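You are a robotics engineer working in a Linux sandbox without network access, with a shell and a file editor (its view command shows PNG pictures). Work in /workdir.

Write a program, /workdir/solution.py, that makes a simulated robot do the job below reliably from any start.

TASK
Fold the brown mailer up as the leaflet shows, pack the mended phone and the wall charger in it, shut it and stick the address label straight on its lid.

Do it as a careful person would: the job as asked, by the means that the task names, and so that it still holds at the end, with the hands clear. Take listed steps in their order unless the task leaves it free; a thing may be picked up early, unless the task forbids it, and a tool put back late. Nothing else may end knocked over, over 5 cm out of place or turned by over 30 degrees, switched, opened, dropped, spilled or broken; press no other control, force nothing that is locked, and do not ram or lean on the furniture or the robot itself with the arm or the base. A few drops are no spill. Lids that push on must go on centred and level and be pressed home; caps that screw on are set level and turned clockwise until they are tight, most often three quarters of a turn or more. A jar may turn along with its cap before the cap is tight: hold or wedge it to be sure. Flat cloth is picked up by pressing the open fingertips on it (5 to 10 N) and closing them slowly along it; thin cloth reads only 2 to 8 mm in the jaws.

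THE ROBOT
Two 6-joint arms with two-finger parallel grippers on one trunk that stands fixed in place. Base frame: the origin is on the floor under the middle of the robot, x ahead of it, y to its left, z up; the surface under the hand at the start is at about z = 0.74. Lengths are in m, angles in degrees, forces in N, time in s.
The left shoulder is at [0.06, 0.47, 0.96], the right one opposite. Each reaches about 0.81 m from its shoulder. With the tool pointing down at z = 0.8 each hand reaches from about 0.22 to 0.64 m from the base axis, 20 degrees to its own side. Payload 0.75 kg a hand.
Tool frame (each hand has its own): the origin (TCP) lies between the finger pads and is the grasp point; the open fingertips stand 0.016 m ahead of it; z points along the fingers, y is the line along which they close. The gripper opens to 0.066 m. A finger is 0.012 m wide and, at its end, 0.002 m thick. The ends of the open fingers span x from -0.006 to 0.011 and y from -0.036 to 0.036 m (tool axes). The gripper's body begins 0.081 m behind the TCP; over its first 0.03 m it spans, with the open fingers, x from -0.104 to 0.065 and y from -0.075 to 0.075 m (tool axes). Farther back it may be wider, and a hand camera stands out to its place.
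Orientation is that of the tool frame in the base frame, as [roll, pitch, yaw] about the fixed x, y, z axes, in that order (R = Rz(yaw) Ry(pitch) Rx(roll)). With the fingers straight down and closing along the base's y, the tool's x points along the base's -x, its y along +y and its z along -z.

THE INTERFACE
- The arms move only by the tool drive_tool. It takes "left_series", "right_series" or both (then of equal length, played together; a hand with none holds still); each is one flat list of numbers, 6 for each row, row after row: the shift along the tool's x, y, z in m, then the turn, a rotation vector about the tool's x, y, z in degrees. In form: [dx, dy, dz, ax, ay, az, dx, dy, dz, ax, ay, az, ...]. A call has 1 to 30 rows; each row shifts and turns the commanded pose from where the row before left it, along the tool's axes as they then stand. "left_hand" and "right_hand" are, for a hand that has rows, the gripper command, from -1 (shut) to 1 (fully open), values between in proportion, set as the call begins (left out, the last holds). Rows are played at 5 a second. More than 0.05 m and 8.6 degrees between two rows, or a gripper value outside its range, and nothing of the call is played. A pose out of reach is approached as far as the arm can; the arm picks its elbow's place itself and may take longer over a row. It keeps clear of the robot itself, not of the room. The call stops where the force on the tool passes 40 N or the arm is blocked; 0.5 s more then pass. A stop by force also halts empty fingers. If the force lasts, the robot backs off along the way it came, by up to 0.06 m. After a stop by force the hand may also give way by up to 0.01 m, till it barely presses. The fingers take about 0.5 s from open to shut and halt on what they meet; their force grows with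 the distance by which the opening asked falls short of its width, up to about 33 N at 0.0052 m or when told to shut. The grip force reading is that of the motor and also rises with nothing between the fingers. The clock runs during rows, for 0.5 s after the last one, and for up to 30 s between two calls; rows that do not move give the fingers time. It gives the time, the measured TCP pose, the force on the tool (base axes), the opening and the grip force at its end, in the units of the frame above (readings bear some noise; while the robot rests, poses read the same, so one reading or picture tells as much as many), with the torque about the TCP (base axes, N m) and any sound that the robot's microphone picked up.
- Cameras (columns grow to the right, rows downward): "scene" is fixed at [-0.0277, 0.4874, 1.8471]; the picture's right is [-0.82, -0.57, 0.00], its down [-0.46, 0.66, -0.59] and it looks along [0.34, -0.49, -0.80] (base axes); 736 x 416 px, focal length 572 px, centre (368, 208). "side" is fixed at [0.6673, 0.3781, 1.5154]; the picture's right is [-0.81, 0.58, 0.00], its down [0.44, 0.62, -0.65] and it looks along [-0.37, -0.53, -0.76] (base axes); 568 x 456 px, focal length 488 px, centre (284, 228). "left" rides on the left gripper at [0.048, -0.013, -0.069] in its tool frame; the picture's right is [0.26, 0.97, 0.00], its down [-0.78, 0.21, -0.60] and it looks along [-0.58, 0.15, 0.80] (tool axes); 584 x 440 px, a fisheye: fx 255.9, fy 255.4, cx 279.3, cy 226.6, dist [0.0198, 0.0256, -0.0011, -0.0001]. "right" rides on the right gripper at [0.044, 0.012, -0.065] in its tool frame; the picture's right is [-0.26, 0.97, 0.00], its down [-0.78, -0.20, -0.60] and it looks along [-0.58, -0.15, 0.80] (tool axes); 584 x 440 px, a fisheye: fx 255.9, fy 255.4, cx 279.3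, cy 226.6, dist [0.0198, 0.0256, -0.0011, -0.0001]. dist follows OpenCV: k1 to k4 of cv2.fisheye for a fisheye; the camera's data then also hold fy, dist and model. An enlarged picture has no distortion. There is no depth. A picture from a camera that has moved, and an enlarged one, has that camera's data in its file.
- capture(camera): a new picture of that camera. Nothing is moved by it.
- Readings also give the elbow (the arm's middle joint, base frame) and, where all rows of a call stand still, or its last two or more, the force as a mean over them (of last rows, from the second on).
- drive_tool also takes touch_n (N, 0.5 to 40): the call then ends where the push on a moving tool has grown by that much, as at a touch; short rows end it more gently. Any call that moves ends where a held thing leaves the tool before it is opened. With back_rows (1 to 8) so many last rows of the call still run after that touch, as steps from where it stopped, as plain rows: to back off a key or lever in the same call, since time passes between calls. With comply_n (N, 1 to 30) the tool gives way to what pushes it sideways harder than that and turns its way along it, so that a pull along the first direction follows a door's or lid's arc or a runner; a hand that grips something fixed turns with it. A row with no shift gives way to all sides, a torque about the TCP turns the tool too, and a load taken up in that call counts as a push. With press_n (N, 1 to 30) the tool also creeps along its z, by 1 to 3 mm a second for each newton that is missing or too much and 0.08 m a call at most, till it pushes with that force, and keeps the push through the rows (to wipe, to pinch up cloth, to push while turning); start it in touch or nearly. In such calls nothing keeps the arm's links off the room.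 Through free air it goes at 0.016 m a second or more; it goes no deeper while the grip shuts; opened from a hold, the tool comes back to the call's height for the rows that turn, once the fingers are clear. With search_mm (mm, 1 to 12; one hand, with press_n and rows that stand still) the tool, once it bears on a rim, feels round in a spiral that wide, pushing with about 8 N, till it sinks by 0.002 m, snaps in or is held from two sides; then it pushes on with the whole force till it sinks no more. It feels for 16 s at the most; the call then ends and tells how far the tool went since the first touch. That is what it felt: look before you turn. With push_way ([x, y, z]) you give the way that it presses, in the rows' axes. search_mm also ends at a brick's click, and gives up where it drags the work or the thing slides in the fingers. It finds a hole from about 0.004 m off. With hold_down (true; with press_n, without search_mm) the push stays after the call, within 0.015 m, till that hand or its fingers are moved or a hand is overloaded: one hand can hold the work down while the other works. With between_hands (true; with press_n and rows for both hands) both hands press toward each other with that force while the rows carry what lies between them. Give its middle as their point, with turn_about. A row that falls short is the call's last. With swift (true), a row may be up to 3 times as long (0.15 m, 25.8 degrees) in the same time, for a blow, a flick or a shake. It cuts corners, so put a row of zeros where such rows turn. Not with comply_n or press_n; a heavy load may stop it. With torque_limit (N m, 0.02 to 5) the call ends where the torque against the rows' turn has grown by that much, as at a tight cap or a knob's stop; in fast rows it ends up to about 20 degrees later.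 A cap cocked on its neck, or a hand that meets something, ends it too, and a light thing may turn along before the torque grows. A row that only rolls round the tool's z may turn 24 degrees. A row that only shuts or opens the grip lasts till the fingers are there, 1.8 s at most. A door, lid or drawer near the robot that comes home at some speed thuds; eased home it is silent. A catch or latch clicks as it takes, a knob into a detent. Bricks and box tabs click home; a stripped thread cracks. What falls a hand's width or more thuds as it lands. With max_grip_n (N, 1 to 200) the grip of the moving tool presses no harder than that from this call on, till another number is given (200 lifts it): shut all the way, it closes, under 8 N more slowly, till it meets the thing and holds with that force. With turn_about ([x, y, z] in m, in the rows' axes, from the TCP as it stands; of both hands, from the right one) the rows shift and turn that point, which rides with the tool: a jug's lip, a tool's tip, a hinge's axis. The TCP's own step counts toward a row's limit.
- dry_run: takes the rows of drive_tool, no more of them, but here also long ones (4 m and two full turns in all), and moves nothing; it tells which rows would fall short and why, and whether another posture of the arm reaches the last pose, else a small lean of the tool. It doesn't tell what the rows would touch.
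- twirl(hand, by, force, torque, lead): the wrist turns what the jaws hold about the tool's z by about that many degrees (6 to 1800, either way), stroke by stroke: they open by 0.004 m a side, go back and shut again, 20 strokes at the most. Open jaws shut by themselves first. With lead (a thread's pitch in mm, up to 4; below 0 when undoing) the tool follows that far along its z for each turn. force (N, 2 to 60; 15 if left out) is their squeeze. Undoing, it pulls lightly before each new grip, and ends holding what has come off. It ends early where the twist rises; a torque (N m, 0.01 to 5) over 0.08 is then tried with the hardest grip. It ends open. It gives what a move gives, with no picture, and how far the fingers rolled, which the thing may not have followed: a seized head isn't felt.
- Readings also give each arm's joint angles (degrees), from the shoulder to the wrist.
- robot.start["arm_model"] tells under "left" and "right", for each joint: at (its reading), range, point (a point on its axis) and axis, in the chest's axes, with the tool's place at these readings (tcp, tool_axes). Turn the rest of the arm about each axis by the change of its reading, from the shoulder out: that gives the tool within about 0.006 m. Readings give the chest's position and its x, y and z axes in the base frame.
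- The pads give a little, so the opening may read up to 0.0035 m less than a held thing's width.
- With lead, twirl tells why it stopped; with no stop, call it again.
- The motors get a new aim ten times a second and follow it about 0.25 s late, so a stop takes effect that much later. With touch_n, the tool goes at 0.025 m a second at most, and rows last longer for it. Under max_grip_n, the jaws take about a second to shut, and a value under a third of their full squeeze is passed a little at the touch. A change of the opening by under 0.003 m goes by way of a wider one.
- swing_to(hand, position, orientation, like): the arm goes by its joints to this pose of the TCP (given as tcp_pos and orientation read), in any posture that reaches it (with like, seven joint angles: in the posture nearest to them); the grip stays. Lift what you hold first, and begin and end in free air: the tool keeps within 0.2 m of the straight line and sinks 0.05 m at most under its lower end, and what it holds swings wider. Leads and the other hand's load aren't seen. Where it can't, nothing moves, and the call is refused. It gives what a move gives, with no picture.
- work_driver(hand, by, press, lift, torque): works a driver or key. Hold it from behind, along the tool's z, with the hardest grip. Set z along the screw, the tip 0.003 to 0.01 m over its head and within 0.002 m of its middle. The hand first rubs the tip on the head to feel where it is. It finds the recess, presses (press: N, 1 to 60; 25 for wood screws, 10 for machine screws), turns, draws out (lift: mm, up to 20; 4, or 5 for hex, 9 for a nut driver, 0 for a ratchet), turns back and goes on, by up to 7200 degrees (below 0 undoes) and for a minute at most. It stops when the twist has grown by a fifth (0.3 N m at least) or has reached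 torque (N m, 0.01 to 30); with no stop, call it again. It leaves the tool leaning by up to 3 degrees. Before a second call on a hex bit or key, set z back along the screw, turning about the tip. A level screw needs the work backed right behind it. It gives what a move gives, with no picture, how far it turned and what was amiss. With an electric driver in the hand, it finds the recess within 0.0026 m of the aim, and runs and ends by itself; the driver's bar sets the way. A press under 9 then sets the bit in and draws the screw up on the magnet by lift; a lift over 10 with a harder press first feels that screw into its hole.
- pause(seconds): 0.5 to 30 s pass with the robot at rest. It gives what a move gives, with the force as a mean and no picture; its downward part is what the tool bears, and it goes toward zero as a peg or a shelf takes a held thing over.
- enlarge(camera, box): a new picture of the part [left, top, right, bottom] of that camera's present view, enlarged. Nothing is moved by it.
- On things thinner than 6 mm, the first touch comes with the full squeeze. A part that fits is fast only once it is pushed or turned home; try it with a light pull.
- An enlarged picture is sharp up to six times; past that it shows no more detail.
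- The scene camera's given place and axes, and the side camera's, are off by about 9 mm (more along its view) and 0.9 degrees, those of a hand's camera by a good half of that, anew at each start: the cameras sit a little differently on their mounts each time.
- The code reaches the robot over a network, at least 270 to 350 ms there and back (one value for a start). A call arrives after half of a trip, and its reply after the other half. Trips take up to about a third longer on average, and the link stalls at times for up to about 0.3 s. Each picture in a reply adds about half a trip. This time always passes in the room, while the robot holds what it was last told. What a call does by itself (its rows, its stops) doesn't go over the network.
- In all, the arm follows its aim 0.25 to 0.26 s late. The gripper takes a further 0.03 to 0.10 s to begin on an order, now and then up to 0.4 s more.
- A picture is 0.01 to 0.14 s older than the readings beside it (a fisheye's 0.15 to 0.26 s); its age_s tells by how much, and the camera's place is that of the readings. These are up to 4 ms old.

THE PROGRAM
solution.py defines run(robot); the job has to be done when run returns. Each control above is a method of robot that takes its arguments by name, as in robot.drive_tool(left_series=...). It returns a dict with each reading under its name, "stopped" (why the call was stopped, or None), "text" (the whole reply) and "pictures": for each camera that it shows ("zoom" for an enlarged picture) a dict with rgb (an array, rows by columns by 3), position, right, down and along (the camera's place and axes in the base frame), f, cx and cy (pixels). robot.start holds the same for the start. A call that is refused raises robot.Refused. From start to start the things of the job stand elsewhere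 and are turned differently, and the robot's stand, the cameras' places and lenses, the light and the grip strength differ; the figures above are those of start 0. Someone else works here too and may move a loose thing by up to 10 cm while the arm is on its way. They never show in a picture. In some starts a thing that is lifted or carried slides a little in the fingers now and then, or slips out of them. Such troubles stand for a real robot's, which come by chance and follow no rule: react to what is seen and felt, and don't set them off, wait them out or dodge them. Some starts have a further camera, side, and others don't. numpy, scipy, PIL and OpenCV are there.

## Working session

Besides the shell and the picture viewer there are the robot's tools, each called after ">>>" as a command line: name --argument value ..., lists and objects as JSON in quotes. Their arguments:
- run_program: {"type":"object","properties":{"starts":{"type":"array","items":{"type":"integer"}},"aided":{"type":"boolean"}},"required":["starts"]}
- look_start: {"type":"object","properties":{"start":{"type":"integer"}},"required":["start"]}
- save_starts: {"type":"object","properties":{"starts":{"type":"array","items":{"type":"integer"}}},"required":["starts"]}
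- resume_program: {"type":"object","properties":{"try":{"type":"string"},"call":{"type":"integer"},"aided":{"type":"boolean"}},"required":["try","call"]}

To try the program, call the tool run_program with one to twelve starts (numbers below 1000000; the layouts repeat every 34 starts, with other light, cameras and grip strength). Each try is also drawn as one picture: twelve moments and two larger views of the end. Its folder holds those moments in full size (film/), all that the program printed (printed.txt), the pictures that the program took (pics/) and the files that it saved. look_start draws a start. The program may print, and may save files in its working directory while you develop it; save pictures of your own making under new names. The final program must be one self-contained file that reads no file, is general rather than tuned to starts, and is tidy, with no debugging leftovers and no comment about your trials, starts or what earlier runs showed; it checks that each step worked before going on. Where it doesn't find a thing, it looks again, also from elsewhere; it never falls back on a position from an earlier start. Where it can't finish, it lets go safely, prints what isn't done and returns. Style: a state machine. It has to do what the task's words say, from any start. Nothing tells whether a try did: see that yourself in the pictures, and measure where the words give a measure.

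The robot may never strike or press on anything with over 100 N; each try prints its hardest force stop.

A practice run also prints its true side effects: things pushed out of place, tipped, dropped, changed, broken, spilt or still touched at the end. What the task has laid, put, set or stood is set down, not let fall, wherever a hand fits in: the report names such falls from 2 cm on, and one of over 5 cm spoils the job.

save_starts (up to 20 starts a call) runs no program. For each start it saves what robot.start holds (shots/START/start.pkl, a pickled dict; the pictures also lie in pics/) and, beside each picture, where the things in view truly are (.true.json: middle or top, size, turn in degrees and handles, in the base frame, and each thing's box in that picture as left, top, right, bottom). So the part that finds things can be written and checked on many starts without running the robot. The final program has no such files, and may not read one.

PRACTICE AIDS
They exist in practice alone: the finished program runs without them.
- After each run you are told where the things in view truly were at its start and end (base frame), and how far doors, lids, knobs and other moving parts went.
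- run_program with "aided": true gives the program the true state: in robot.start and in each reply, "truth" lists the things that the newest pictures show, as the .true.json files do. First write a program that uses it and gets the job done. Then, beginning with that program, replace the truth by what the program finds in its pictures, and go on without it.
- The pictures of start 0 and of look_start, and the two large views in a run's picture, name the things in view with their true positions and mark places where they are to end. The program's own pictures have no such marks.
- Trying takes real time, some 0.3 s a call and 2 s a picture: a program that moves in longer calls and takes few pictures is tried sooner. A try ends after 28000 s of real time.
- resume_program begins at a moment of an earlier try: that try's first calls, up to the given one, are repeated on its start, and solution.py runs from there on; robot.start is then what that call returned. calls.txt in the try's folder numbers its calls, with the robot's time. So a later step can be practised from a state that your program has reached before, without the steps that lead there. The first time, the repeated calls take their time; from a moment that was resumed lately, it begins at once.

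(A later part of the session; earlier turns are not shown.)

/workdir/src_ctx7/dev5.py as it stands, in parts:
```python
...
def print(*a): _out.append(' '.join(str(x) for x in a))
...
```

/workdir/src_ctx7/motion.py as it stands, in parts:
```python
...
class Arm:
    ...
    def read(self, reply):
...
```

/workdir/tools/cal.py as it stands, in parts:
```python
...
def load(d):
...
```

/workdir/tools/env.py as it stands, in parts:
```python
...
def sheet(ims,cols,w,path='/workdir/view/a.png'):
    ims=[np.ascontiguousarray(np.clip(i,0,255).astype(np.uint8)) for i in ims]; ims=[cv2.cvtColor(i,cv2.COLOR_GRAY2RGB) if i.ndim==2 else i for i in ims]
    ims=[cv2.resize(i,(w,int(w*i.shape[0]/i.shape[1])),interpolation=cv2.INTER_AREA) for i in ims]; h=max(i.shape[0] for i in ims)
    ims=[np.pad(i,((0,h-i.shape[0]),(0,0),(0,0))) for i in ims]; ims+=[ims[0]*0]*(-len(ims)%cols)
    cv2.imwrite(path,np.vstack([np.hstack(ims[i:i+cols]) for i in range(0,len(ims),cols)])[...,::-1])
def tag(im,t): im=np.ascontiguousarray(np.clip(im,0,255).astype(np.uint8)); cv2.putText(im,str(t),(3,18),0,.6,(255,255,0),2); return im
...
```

>>> run_program --starts '[9,22,25,12,0]' --aided true

```text
start 9: the program ran to its end; ended at 377 s after 285 calls; force stops 0; side effects: rp mailer right back ear is still touched; rp mailer right side is still touched; rp mailer right inner is still touched; picture: runs/074_start9/film.png
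truly, at the start (base frame, m): brown mailer middle [0.317, -0.05, 0.741], turned -101.0 degrees; mended phone middle [0.291, -0.351, 0.748], turned 130.0 degrees; brown mailer inside top [0.321, -0.051, 0.743], turned -101.0 degrees; wall charger middle [0.452, -0.292, 0.749], turned 128.0 degrees; address label middle [0.407, 0.222, 0.815], turned -101.0 degrees; brown mailer left front ear middle [0.26, 0.071, 0.741], turned to -0.0 degrees (shut 90.0, open 0.0); brown mailer left outer wall middle [0.34, 0.066, 0.741], turned to -0.0 degrees (shut 90.0, open 0.0); brown mailer front wall middle [0.238, -0.035, 0.741], turned to 0.0 degrees (shut 90.0, open 0.0); brown mailer left wall top middle [0.347, 0.098, 0.741], turned to -0.0 degrees (shut 90.0, open 0.0); brown mailer left inner wall middle [0.353, 0.129, 0.741], turned to -0.0 degrees (shut 90.0, open 0.0); brown mailer right inner wall middle [0.282, -0.23, 0.741], turned to -0.0 degrees (shut 90.0, open 0.0); brown mailer left back ear middle [0.416, 0.04, 0.741], turned to 0.0 degrees (shut 90.0, open 0.0); brown mailer back wall middle [0.397, -0.066, 0.741], turned to -0.0 degrees (shut 90.0, open 0.0); brown mailer right back ear middle [0.374, -0.171, 0.741], turned to 0.0 degrees (shut 90.0, open 0.0); brown mailer right lid wing middle [0.456, -0.178, 0.741], turned to 0.0 degrees (shut 90.0, open 0.0); brown mailer right wall top middle [0.288, -0.198, 0.741], turned to -0.0 degrees (shut 90.0, open 0.0)
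truly, at the end (base frame, m): brown mailer middle [0.373, -0.335, 0.943], turned -139.0 degrees; mended phone middle [0.281, -0.366, 0.748], turned 143.0 degrees; brown mailer inside top [0.372, -0.338, 0.941], turned -139.0 degrees; wall charger middle [0.442, -0.302, 0.749], turned 143.0 degrees; address label middle [0.407, 0.222, 0.815], turned -101.0 degrees; brown mailer right back ear middle [0.295, -0.435, 0.982], turned to 3.8 degrees (shut 90.0, open 0.0); brown mailer right lid wing middle [0.287, -0.499, 0.932], turned to -1.3 degrees (shut 90.0, open 0.0); brown mailer right outer wall middle [0.315, -0.381, 1.035], turned to -5.2 degrees (shut 90.0, open 0.0); brown mailer right wall top middle [0.298, -0.392, 1.061], turned to 1.2 degrees (shut 90.0, open 0.0); brown mailer right inner wall middle [0.281, -0.404, 1.085], turned to 0.8 degrees (shut 90.0, open 0.0); brown mailer back wall middle [0.344, -0.392, 0.896], turned to 24.6 degrees (shut 90.0, open 0.0); brown mailer lid middle [0.334, -0.459, 0.855], turned to 0.3 degrees (shut 90.0, open 0.0); brown mailer right front ear middle [0.361, -0.329, 1.076], turned to 0.4 degrees (shut 90.0, open 0.0); brown mailer tuck flap middle [0.325, -0.523, 0.816], turned to 1.0 degrees (shut 90.0, open 0.0); brown mailer front wall middle [0.412, -0.284, 0.993], turned to 0.2 degrees (shut 90.0, open 0.0); label feeder middle [0.452, 0.213, 0.777], turned -101.0 degrees
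truly, parts that move: brown mailer left front ear turns from 90 (shut) to 0 (open) degrees: -0 at the start, -0 to 0.2 on the way, 0.2 at the end; brown mailer left outer wall turns from 90 (shut) to 0 (open) degrees: -0 at the start, -0 to 0.8 on the way, -0 at the end; brown mailer front wall turns from 90 (shut) to 0 (open) degrees: 0 at the start, 0 to 0.3 on the way, 0.2 at the end; brown mailer left wall top turns from 90 (shut) to 0 (open) degrees: -0 at the start, -0 to 0.5 on the way, 0.3 at the end; brown mailer left inner wall turns from 90 (shut) to 0 (open) degrees: -0 at the start, -0 to 0.4 on the way, 0.3 at the end; brown mailer right inner wall turns from 90 (shut) to 0 (open) degrees: -0 at the start, -0 to 9.6 on the way, 0.8 at the end; brown mailer left back ear turns from 90 (shut) to 0 (open) degrees: 0 at the start, 0 to 0.1 on the way, 0.1 at the end; brown mailer back wall turns from 90 (shut) to 0 (open) degrees: -0 at the start, -0 to 61.1 on the way, 24.6 at the end

start 22: the program ran to its end; ended at 506 s after 373 calls; force stops 1, the hardest at 40 N; side effects: none; picture: runs/074_start22/film.png
truly, at the start (base frame, m): brown mailer middle [0.286, 0.028, 0.741], turned -82.0 degrees; mended phone middle [0.325, -0.262, 0.748], turned -119.0 degrees; brown mailer inside top [0.29, 0.029, 0.743], turned -82.0 degrees; wall charger middle [0.53, -0.127, 0.749], turned 90.0 degrees; address label middle [0.462, 0.247, 0.815], turned -94.0 degrees; brown mailer right inner wall middle [0.312, -0.153, 0.741], turned to -0.0 degrees (shut 90.0, open 0.0); brown mailer right wall top middle [0.307, -0.121, 0.741], turned to -0.0 degrees (shut 90.0, open 0.0); brown mailer left back ear middle [0.35, 0.146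, 0.741], turned to 0.0 degrees (shut 90.0, open 0.0); brown mailer right outer wall middle [0.303, -0.089, 0.741], turned to -0.0 degrees (shut 90.0, open 0.0); brown mailer left outer wall middle [0.27, 0.145, 0.741], turned to -0.0 degrees (shut 90.0, open 0.0); brown mailer back wall middle [0.366, 0.04, 0.741], turned to -0.0 degrees (shut 90.0, open 0.0); brown mailer left wall top middle [0.265, 0.178, 0.741], turned to -0.0 degrees (shut 90.0, open 0.0); brown mailer left lid wing middle [0.431, 0.148, 0.741], turned to 0.0 degrees (shut 90.0, open 0.0); brown mailer right back ear middle [0.38, -0.067, 0.741], turned to 0.0 degrees (shut 90.0, open 0.0); brown mailer right front ear middle [0.222, -0.089, 0.741], turned to -0.0 degrees (shut 90.0, open 0.0); brown mailer left inner wall middle [0.261, 0.209, 0.741], turned to -0.0 degrees (shut 90.0, open 0.0)
truly, at the end (base frame, m): brown mailer middle [0.309, 0.04, 0.742], turned -93.0 degrees; mended phone middle [0.325, -0.262, 0.748], turned -119.0 degrees; brown mailer inside top [0.313, 0.04, 0.743], turned -93.0 degrees; wall charger middle [0.446, -0.283, 0.749], turned 180.0 degrees; address label middle [0.462, 0.247, 0.815], turned -94.0 degrees; brown mailer left inner wall middle [0.32, 0.222, 0.742], turned to 0.0 degrees (shut 90.0, open 0.0); brown mailer right inner wall middle [0.298, -0.143, 0.742], turned to -0.0 degrees (shut 90.0, open 0.0); brown mailer left wall top middle [0.318, 0.19, 0.741], turned to 0.0 degrees (shut 90.0, open 0.0); brown mailer right wall top middle [0.3, -0.111, 0.742], turned to 0.5 degrees (shut 90.0, open 0.0); brown mailer left outer wall middle [0.316, 0.158, 0.741], turned to -0.0 degrees (shut 90.0, open 0.0); brown mailer right outer wall middle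 [0.302, -0.078, 0.742], turned to 0.1 degrees (shut 90.0, open 0.0); brown mailer left front ear middle [0.236, 0.152, 0.742], turned to 0.0 degrees (shut 90.0, open 0.0); brown mailer right back ear middle [0.382, -0.072, 0.742], turned to -0.0 degrees (shut 90.0, open 0.0); brown mailer left back ear middle [0.395, 0.142, 0.742], turned to 0.1 degrees (shut 90.0, open 0.0); brown mailer right front ear middle [0.223, -0.063, 0.742], turned to 0.2 degrees (shut 90.0, open 0.0); black plug middle [0.211, 0.422, 0.746], turned 180.0 degrees
truly, parts that move: brown mailer right inner wall turns from 90 (shut) to 0 (open) degrees: -0 at the start, -0 to -0 on the way, -0 at the end; brown mailer right wall top turns from 90 (shut) to 0 (open) degrees: -0 at the start, -0 to 0.5 on the way, 0.5 at the end; brown mailer left back ear turns from 90 (shut) to 0 (open) degrees: 0 at the start, 0 to 0.1 on the way, 0.1 at the end; brown mailer right outer wall turns from 90 (shut) to 0 (open) degrees: -0 at the start, -0 to 0.1 on the way, 0.1 at the end; brown mailer left outer wall turns from 90 (shut) to 0 (open) degrees: -0 at the start, -0 to 0.1 on the way, -0 at the end; brown mailer back wall turns from 90 (shut) to 0 (open) degrees: -0 at the start, -0 to 0.1 on the way, 0 at the end; brown mailer left wall top turns from 90 (shut) to 0 (open) degrees: -0 at the start, -0 to -0 on the way, 0 at the end; brown mailer left lid wing turns from 90 (shut) to 0 (open) degrees: 0 at the start, -0.1 to 0.3 on the way, 0.2 at the end

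start 25: the program ran to its end; ended at 517 s after 368 calls; force stops 0; side effects: none; picture: runs/074_start25/film.png
truly, at the start (base frame, m): brown mailer middle [0.326, 0.076, 0.741], turned -74.0 degrees; mended phone middle [0.239, -0.21, 0.748], turned -55.0 degrees; brown mailer inside top [0.33, 0.077, 0.743], turned -74.0 degrees; wall charger middle [0.514, -0.084, 0.749], turned -16.0 degrees; address label middle [0.391, 0.346, 0.815], turned -95.0 degrees; brown mailer right wall top middle [0.368, -0.069, 0.741], turned to -0.0 degrees (shut 90.0, open 0.0); brown mailer right inner wall middle [0.377, -0.1, 0.741], turned to -0.0 degrees (shut 90.0, open 0.0); brown mailer right outer wall middle [0.359, -0.038, 0.741], turned to -0.0 degrees (shut 90.0, open 0.0); brown mailer right front ear middle [0.28, -0.05, 0.741], turned to -0.0 degrees (shut 90.0, open 0.0); brown mailer right back ear middle [0.432, -0.005, 0.741], turned to 0.0 degrees (shut 90.0, open 0.0); label feeder middle [0.437, 0.342, 0.777], turned -95.0 degrees; brown mailer front wall middle [0.248, 0.053, 0.741], turned to 0.0 degrees (shut 90.0, open 0.0); brown mailer left back ear middle [0.372, 0.201, 0.742], turned to 0.0 degrees (shut 90.0, open 0.0); brown mailer left lid wing middle [0.452, 0.215, 0.742], turned to 0.0 degrees (shut 90.0, open 0.0); brown mailer left wall top middle [0.283, 0.22, 0.742], turned to -0.0 degrees (shut 90.0, open 0.0); brown mailer left inner wall middle [0.274, 0.251, 0.742], turned to -0.0 degrees (shut 90.0, open 0.0)
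truly, at the end (base frame, m): brown mailer middle [0.295, 0.02, 0.742], turned -82.0 degrees; mended phone middle [0.239, -0.21, 0.748], turned -55.0 degrees; brown mailer inside top [0.299, 0.02, 0.743], turned -82.0 degrees; wall charger middle [0.323, -0.282, 0.749], turned -178.0 degrees; address label middle [0.391, 0.346, 0.815], turned -95.0 degrees; brown mailer right inner wall middle [0.32, -0.161, 0.742], turned to -0.0 degrees (shut 90.0, open 0.0); brown mailer left inner wall middle [0.271, 0.201, 0.742], turned to -0.0 degrees (shut 90.0, open 0.0); brown mailer right wall top middle [0.316, -0.13, 0.742], turned to 0.4 degrees (shut 90.0, open 0.0); brown mailer left wall top middle [0.275, 0.169, 0.742], turned to 0.3 degrees (shut 90.0, open 0.0); brown mailer right outer wall middle [0.311, -0.097, 0.742], turned to 0.0 degrees (shut 90.0, open 0.0); brown mailer left outer wall middle [0.279, 0.137, 0.742], turned to 0.0 degrees (shut 90.0, open 0.0); label feeder middle [0.437, 0.342, 0.777], turned -95.0 degrees; brown mailer left back ear middle [0.36, 0.137, 0.742], turned to 0.0 degrees (shut 90.0, open 0.0); brown mailer right front ear middle [0.231, -0.097, 0.742], turned to 0.1 degrees (shut 90.0, open 0.0); brown mailer right back ear middle [0.389, -0.076, 0.741], turned to -0.0 degrees (shut 90.0, open 0.0); brown mailer left front ear middle [0.202, 0.115, 0.742], turned to 0.0 degrees (shut 90.0, open 0.0)
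truly, parts that move: brown mailer right wall top turns from 90 (shut) to 0 (open) degrees: -0 at the start, -0 to 0.4 on the way, 0.4 at the end; brown mailer right inner wall turns from 90 (shut) to 0 (open) degrees: -0 at the start, -0 to -0 on the way, -0 at the end; brown mailer right outer wall turns from 90 (shut) to 0 (open) degrees: -0 at the start, -0.1 to 0.1 on the way, 0 at the end; brown mailer right front ear turns from 90 (shut) to 0 (open) degrees: -0 at the start, -0 to 0.1 on the way, 0.1 at the end; brown mailer right back ear turns from 90 (shut) to 0 (open) degrees: 0 at the start, -0.1 to 1.1 on the way, -0 at the end; brown mailer front wall turns from 90 (shut) to 0 (open) degrees: 0 at the start, 0 to 0.2 on the way, 0.1 at the end; brown mailer left back ear turns from 90 (shut) to 0 (open) degrees: 0 at the start, 0 to 0.1 on the way, 0 at the end; brown mailer left lid wing turns from 90 (shut) to 0 (open) degrees: 0 at the start, 0 to 0 on the way, 0 at the end

start 12: the program ran to its end; ended at 385 s after 261 calls; force stops 0; side effects: none; picture: runs/074_start12/film.png
truly, at the start (base frame, m): brown mailer middle [0.332, -0.066, 0.741], turned -85.0 degrees; mended phone middle [0.288, -0.341, 0.748], turned -37.0 degrees; brown mailer inside top [0.336, -0.066, 0.743], turned -85.0 degrees; wall charger middle [0.555, -0.262, 0.749], turned -54.0 degrees; address label middle [0.515, 0.187, 0.815], turned -56.0 degrees; brown mailer left outer wall middle [0.321, 0.051, 0.741], turned to -0.0 degrees (shut 90.0, open 0.0); brown mailer left wall top middle [0.318, 0.084, 0.741], turned to -0.0 degrees (shut 90.0, open 0.0); brown mailer left back ear middle [0.401, 0.048, 0.741], turned to 0.0 degrees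 (shut 90.0, open 0.0); brown mailer left inner wall middle [0.315, 0.116, 0.741], turned to -0.0 degrees (shut 90.0, open 0.0); brown mailer left front ear middle [0.243, 0.034, 0.741], turned to -0.0 degrees (shut 90.0, open 0.0); brown mailer left lid wing middle [0.483, 0.046, 0.741], turned to 0.0 degrees (shut 90.0, open 0.0); brown mailer back wall middle [0.412, -0.059, 0.741], turned to -0.0 degrees (shut 90.0, open 0.0); brown mailer front wall middle [0.251, -0.073, 0.741], turned to 0.0 degrees (shut 90.0, open 0.0); brown mailer right inner wall middle [0.348, -0.248, 0.741], turned to -0.0 degrees (shut 90.0, open 0.0); brown mailer right wall top middle [0.345, -0.217, 0.741], turned to -0.0 degrees (shut 90.0, open 0.0); brown mailer right outer wall middle [0.342, -0.184, 0.741], turned to -0.0 degrees (shut 90.0, open 0.0)
truly, at the end (base frame, m): brown mailer middle [0.331, -0.062, 0.742], turned -92.0 degrees; mended phone middle [0.288, -0.341, 0.748], turned -37.0 degrees; brown mailer inside top [0.335, -0.062, 0.743], turned -92.0 degrees; wall charger middle [0.555, -0.262, 0.749], turned -54.0 degrees; address label middle [0.515, 0.187, 0.815], turned -56.0 degrees; brown mailer right inner wall middle [0.325, -0.245, 0.742], turned to -0.0 degrees (shut 90.0, open 0.0); brown mailer left inner wall middle [0.337, 0.12, 0.742], turned to -0.0 degrees (shut 90.0, open 0.0); brown mailer right wall top middle [0.326, -0.213, 0.742], turned to 0.3 degrees (shut 90.0, open 0.0); brown mailer left wall top middle [0.336, 0.088, 0.742], turned to 0.0 degrees (shut 90.0, open 0.0); brown mailer right outer wall middle [0.327, -0.18, 0.742], turned to 0.0 degrees (shut 90.0, open 0.0); brown mailer left outer wall middle [0.335, 0.056, 0.742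], turned to 0.0 degrees (shut 90.0, open 0.0); brown mailer right front ear middle [0.248, -0.167, 0.742], turned to 0.2 degrees (shut 90.0, open 0.0); brown mailer left front ear middle [0.255, 0.048, 0.742], turned to 0.0 degrees (shut 90.0, open 0.0); black plug middle [0.261, 0.322, 0.746], turned 180.0 degrees; brown mailer right back ear middle [0.407, -0.172, 0.742], turned to 0.0 degrees (shut 90.0, open 0.0); white plug middle [0.316, 0.357, 0.744], turned 180.0 degrees
truly, parts that move: brown mailer left outer wall turns from 90 (shut) to 0 (open) degrees: -0 at the start, -0 to -0 on the way, 0 at the end; brown mailer left wall top turns from 90 (shut) to 0 (open) degrees: -0 at the start, -0 to -0 on the way, 0 at the end; brown mailer left back ear turns from 90 (shut) to 0 (open) degrees: 0 at the start, 0 to 0 on the way, 0 at the end; brown mailer left inner wall turns from 90 (shut) to 0 (open) degrees: -0 at the start, -0 to -0 on the way, -0 at the end; brown mailer left front ear turns from 90 (shut) to 0 (open) degrees: -0 at the start, -0 to -0 on the way, 0 at the end; brown mailer left lid wing turns from 90 (shut) to 0 (open) degrees: 0 at the start, 0 to 0 on the way, 0 at the end; brown mailer back wall turns from 90 (shut) to 0 (open) degrees: -0 at the start, -0 to 0.2 on the way, -0 at the end; brown mailer front wall turns from 90 (shut) to 0 (open) degrees: 0 at the start, 0 to 0 on the way, 0 at the end

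start 0: the program ran to its end; ended at 395 s after 265 calls; force stops 0; side effects: none; picture: runs/074_start0/film.png
truly, at the start (base frame, m): brown mailer middle [0.319, -0.069, 0.741], turned -73.0 degrees; mended phone middle [0.405, -0.342, 0.748], turned 44.0 degrees; brown mailer inside top [0.322, -0.068, 0.743], turned -73.0 degrees; wall charger middle [0.541, -0.329, 0.749], turned -3.0 degrees; address label middle [0.442, 0.202, 0.815], turned -89.0 degrees; brown mailer left back ear middle [0.362, 0.057, 0.741], turned to 0.0 degrees (shut 90.0, open 0.0); brown mailer left outer wall middle [0.283, 0.043, 0.741], turned to -0.0 degrees (shut 90.0, open 0.0); brown mailer left wall top middle [0.273, 0.075, 0.741], turned to -0.0 degrees (shut 90.0, open 0.0); brown mailer left inner wall middle [0.264, 0.105, 0.741], turned to -0.0 degrees (shut 90.0, open 0.0); brown mailer left lid wing middle [0.442, 0.073, 0.741], turned to 0.0 degrees (shut 90.0, open 0.0); brown mailer back wall middle [0.396, -0.045, 0.741], turned to -0.0 degrees (shut 90.0, open 0.0); brown mailer left front ear middle [0.21, 0.009, 0.741], turned to -0.0 degrees (shut 90.0, open 0.0); brown mailer lid middle [0.472, -0.021, 0.741], turned to -0.0 degrees (shut 90.0, open 0.0); label feeder middle [0.488, 0.203, 0.777], turned -89.0 degrees; brown mailer front wall middle [0.242, -0.093, 0.741], turned to 0.0 degrees (shut 90.0, open 0.0); brown mailer tuck flap middle [0.544, 0.002, 0.741], turned to -0.0 degrees (shut 90.0, open 0.0)
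truly, at the end (base frame, m): brown mailer middle [0.303, -0.071, 0.742], turned -81.0 degrees; mended phone middle [0.405, -0.342, 0.748], turned 44.0 degrees; brown mailer inside top [0.307, -0.07, 0.743], turned -81.0 degrees; wall charger middle [0.541, -0.329, 0.749], turned -3.0 degrees; address label middle [0.442, 0.202, 0.815], turned -89.0 degrees; brown mailer right inner wall middle [0.33, -0.252, 0.742], turned to -0.0 degrees (shut 90.0, open 0.0); brown mailer right wall top middle [0.326, -0.22, 0.742], turned to 0.3 degrees (shut 90.0, open 0.0); brown mailer left inner wall middle [0.276, 0.11, 0.742], turned to -0.0 degrees (shut 90.0, open 0.0); brown mailer right outer wall middle [0.321, -0.188, 0.742], turned to -0.0 degrees (shut 90.0, open 0.0); brown mailer left wall top middle [0.281, 0.078, 0.742], turned to -0.0 degrees (shut 90.0, open 0.0); brown mailer right front ear middle [0.24, -0.189, 0.742], turned to 0.3 degrees (shut 90.0, open 0.0); brown mailer left outer wall middle [0.286, 0.046, 0.742], turned to 0.0 degrees (shut 90.0, open 0.0); black plug middle [0.261, 0.322, 0.746], turned 180.0 degrees; brown mailer left back ear middle [0.366, 0.047, 0.742], turned to 0.0 degrees (shut 90.0, open 0.0); brown mailer right back ear middle [0.398, -0.165, 0.742], turned to 1.0 degrees (shut 90.0, open 0.0); label feeder middle [0.488, 0.203, 0.777], turned -89.0 degrees
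truly, parts that move: brown mailer left back ear turns from 90 (shut) to 0 (open) degrees: 0 at the start, 0 to 0 on the way, 0 at the end; brown mailer left outer wall turns from 90 (shut) to 0 (open) degrees: -0 at the start, -0 to -0 on the way, 0 at the end; brown mailer left wall top turns from 90 (shut) to 0 (open) degrees: -0 at the start, -0 to -0 on the way, -0 at the end; brown mailer left inner wall turns from 90 (shut) to 0 (open) degrees: -0 at the start, -0 to -0 on the way, -0 at the end; brown mailer left lid wing turns from 90 (shut) to 0 (open) degrees: 0 at the start, 0 to 0 on the way, 0 at the end; brown mailer back wall turns from 90 (shut) to 0 (open) degrees: -0 at the start, -0 to 0.3 on the way, 0 at the end; brown mailer left front ear turns from 90 (shut) to 0 (open) degrees: -0 at the start, -0 to -0 on the way, -0 at the end; brown mailer lid turns from 90 (shut) to 0 (open) degrees: -0 at the start, -0 to 0.4 on the way, 0 at the end
```

```bash
cd /workdir; for k in 9 22 12 0; do echo == $k; cat runs/074_start$k/out.txt | cut -c1-150 | sed -n '/crease_walls/,$p' | head -20; done
```

```text
== 9
== #58 t99 crease_walls
room ('right', 97, 0) [300. -60. -65.] 16
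  #80 look box(-1,7,-7) 
  #88 look box(1,3,-2) 
 #108 squeezed r 97,84,-0 e(0,0,-1) g51.7/16 
  #109 STOP stopped in row 9 (right hand): the held thing left the tool; the commanded pose is now the
 #111 turned r 101,71,18 e(4,-2,-5) g38.9/0 box(3,10,-3,t1) back=10 Rbear=7
 #113 left r 97,50,72 e(-0,-1,-1) g65.9/0 box(-1,-20,-5,t10) 
  #117 look box(-2,-19,-4,t10) 
== #117 t185 crease_walls
  #121 look box(0,0,-0,t10) 
room ('right', 97, 0) [312.5 -60.  -70. ] 16
  #127 look box(43,18,-10,t11) Rbear=1
  !! [('crease_walls', 1509), ('lever', 1516), ('make_room', 1254)] box(0,0,0,t11) 
crease_walls: the mailer has been moved
  #135 look box(0,-2,0,t1) 
== #135 t207 crease_walls
  #139 look box(0,0,0,t1) 
room ('right', 97, 0) None 11
  #144 look box(-0,0,-0,t1) 
== 22
== #87 t160 crease_walls
room ('right', 97, 0) [312.5  40.  -90. ] 13
  #110 look box(2,-3,1) 
 #131 squeezed r 96,90,1 e(-1,7,1) g39.3/0 box(-1,-3,-1) 
 #132 turned r 99,76,18 e(2,1,-0) g38.2/0 box(-1,-5,-3) 
 #134 left r 95,58,74 e(-2,0,0) g66.1/0 box(-0,-6,-3) 
  #138 look box(-0,-6,-3) 
  !! [('crease_walls', 1510), ('expect', 1501)] 
crease_walls: the back stands at 0 degrees
== #145 t224 crease_walls
room ('left', 97, 0) None 10
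 #161 squeezed l -96,85,1 e(1,1,1) g40.0/0 
 #162 turned l -98,73,18 e(-1,-2,-0) g38.7/0 box(-1,-2,1) 
 #164 left l -96,58,74 e(1,1,0) g65.5/0 box(0,-2,2) 
  #168 look box(0,-2,2) 
  !! [('crease_walls', 1510), ('expect', 1501)] 
crease_walls: the back stands at 0 degrees
== #175 t262 crease_walls
room ('right', 97, 0) [312.5  40.  -90. ] 13
 #218 squeezed r 97,84,1 e(-0,0,1) g41.7/5 box(-1,-2,-0) 
== 12
== #62 t96 crease_walls
room ('right', 97, 0) None 16
 #79 squeezed r 97,80,1 e(0,-3,0) g56.3/16 
 #80 turned r 98,68,19 e(1,-4,-6) g39.6/0 box(-0,2,-0) 
 #82 left r 97,49,73 e(-0,1,-0) g65.8/0 
  !! [('crease_walls', 1510), ('expect', 1501)] 
crease_walls: the back stands at 0 degrees
== #92 t153 crease_walls
room ('right', 97, 0) None 16
 #108 squeezed r 95,81,1 e(-2,-2,0) g57.7/16 box(-1,2,1) 
 #109 turned r 98,67,19 e(1,-5,-6) g39.8/0 box(2,3,0) 
 #111 left r 97,49,73 e(-0,1,0) g65.6/0 box(2,2,-0) 
  #115 look box(2,2,-0) 
  !! [('crease_walls', 1510), ('expect', 1501)] 
crease_walls: the back stands at 0 degrees
== #121 t194 crease_walls
room ('right', 97, 0) None 16
 #135 squeezed r 98,80,1 e(1,-4,0) g56.9/16 
 #136 turned r 98,68,19 e(1,-4,-6) g39.3/0 box(1,3,1) 
 #138 left r 97,49,72 e(0,1,-1) g66.1/0 box(1,2,-0) 
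== 0
== #56 t94 crease_walls
room ('right', 97, 0) None 16
 #70 squeezed r 97,80,1 e(0,-4,0) g57.5/16 
 #71 turned r 97,67,19 e(-0,-5,-6) g39.9/0 box(0,4,-0) 
 #73 left r 95,48,74 e(-2,0,1) g65.9/0 box(-0,3,-1) 
  #77 look box(-0,3,-1) 
  !! [('crease_walls', 1510), ('expect', 1501)] 
crease_walls: the back stands at 0 degrees
== #84 t147 crease_walls
room ('right', 97, 0) None 16
 #100 squeezed r 97,87,1 e(-0,4,1) g40.0/0 box(-1,-4,-0) 
 #101 turned r 97,74,18 e(-0,-2,0) g38.7/0 box(-1,-5,-1) 
 #103 left r 98,58,73 e(1,1,-1) g65.8/0 box(-1,-6,-2) 
  #107 look box(-1,-6,-2) 
  !! [('crease_walls', 1510), ('expect', 1501)] 
crease_walls: the back stands at 0 degrees
== #114 t187 crease_walls
room ('right', 97, 0) None 16
 #131 squeezed r 97,89,2 e(-0,6,1) g39.3/0 box(-2,-4,-1) 
 #132 turned r 97,74,18 e(0,-2,1) g38.6/0 box(-2,-8,-2) 
```

```bash
cd /workdir; cat runs/072_start25/out.txt | cut -c1-190 | sed -n '/crease_back/,$p' | head -24; cat runs/074_start9/out.txt | cut -c1-150 | sed -n '/crease_walls/,$p' | sed -n 21,45p
```

```text
== #742 t1102 crease_back
room left [312.5 120.  -90. ] -5
  !! [('crease_back', 1539), ('make_room', 1247)] 
crease_back: there is no room to work
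  #749 look box(-4,26,-3) front=49
== #749 t1112 crease_back
== #749 t1112 raise_front
room ('left', 25) [350.  -0. -45.] 12
  #773 look box(3,-0,-2) 
 #785 squeezed l -24,-84,1 e(1,0,1) g42.2/1 box(1,-13,0) 
  #791 look box(3,0,0) front=85
== #791 t1164 crease_back
room left [325. 140. -95.] -6
  !! [('crease_back', 1539), ('make_room', 1247)] 
crease_back: there is no room to work
  #798 look box(1,24,-1) front=49
== #798 t1173 crease_back
== #798 t1173 raise_front
room ('left', 25) [350.  -0. -45.] 14
  #821 look box(5,1,-1) 
 #833 squeezed l -23,-84,1 e(2,1,1) g42.8/1 box(-1,-12,1) 
  #839 look front=86
== #839 t1224 crease_back
room left [325. 140. -95.] -6
 #149 squeezed r 97,81,1 e(-0,-3,1) g56.6/16 back=8
 #150 turned r 97,71,24 e(0,-1,-1) g51.4/17 box(-1,5,-2) back=61 Rbear=-2
 #152 left r 97,48,73 e(0,-1,-0) g66.3/0 box(0,-24,-4,t11) back=22 Rbear=4 Router=-4
  #156 look box(-1,-24,-4,t11) 
== #156 t238 crease_walls
  #160 look box(0,0,0,t11) 
room ('right', 97, 0) [312.5 -60.  -65. ] 16
  #166 look box(44,32,-6,t11) back=20 Rbear=1 Router=2
  !! [('crease_walls', 1509), ('lever', 1516), ('make_room', 1254)] box(0,0,0,t11) 
crease_walls: the mailer has been moved
  #174 look box(-0,0,0,t17) 
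== #174 t259 crease_walls
  #178 look box(-0,-0,0,t17) 
room ('right', 97, 0) [325. -80. -85.] 12
  #183 look box(0,0,0,t17) 
  #188 look box(-0,-1,-0,t17) 
  #198 look box(6,2,0) 
 #224 squeezed r 97,82,-1 e(-0,-2,-1) g51.9/15 box(0,1,1,t15) 
 #225 turned r 98,72,23 e(1,-1,-0) g51.7/17 box(-4,9,-5) back=56 Rbear=-6
 #227 left r 96,50,72 e(-1,-1,-1) g65.8/0 box(0,-24,-2,t11) back=26 Rbear=-2 Router=-5
  #231 look box(-0,-24,-2,t11) 
== #231 t325 crease_walls
  #235 look box(-0,0,1,t11) 
room ('right', 97, 0) [325. -60. -70.] 16
  #241 look box(143,84,-94,t61) Rbear=2
```

```bash
cd /workdir; cat > /tmp/a.py <<'P'
exec(open('/workdir/tools/env.py').read())
log,looks=pickle.load(open('runs/074_start12/log.pkl','rb'))
L=[l for l in looks if l['kind']=='look' and l['near']][0]
print([(p[0],p[1]) for p in L['pics']], sorted(os.listdir('runs/074_start12/pics'))[:3])
ims=[]
for n,name,*_ in L['pics']:
    f=glob.glob(f'runs/074_start12/pics/{n+1:03d}_*.png')+glob.glob(f'runs/074_start12/pics/{n:03d}_*.png'); print(n,name,f)
    f=glob.glob(f'runs/074_start12/pics/{n+1:03d}_*.png')[0]; ims.append(tag(cv2.imread(f)[...,::-1],name))
sheet(ims,2,700)
P
python3 /tmp/a.py
```

```text
[(68, 'left'), (69, 'right'), (70, 'scene'), (71, 'side')] ['000_left.json', '000_left.png', '000_right.json']
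68 left ['runs/074_start12/pics/069_right.png']
69 right ['runs/074_start12/pics/069_right.png']Traceback (most recent call last):
  File "/tmp/a.py", line 8, in <module>
    f=glob.glob(f'runs/074_start12/pics/{n+1:03d}_*.png')[0]; ims.append(tag(cv2.imread(f)[...,::-1],name))
      ~~~~~~~~~~~~~~~~~~~~~~~~~~~~~~~~~~~~~~~~~~~~~~~~~~~^^^
IndexError: list index out of range
```

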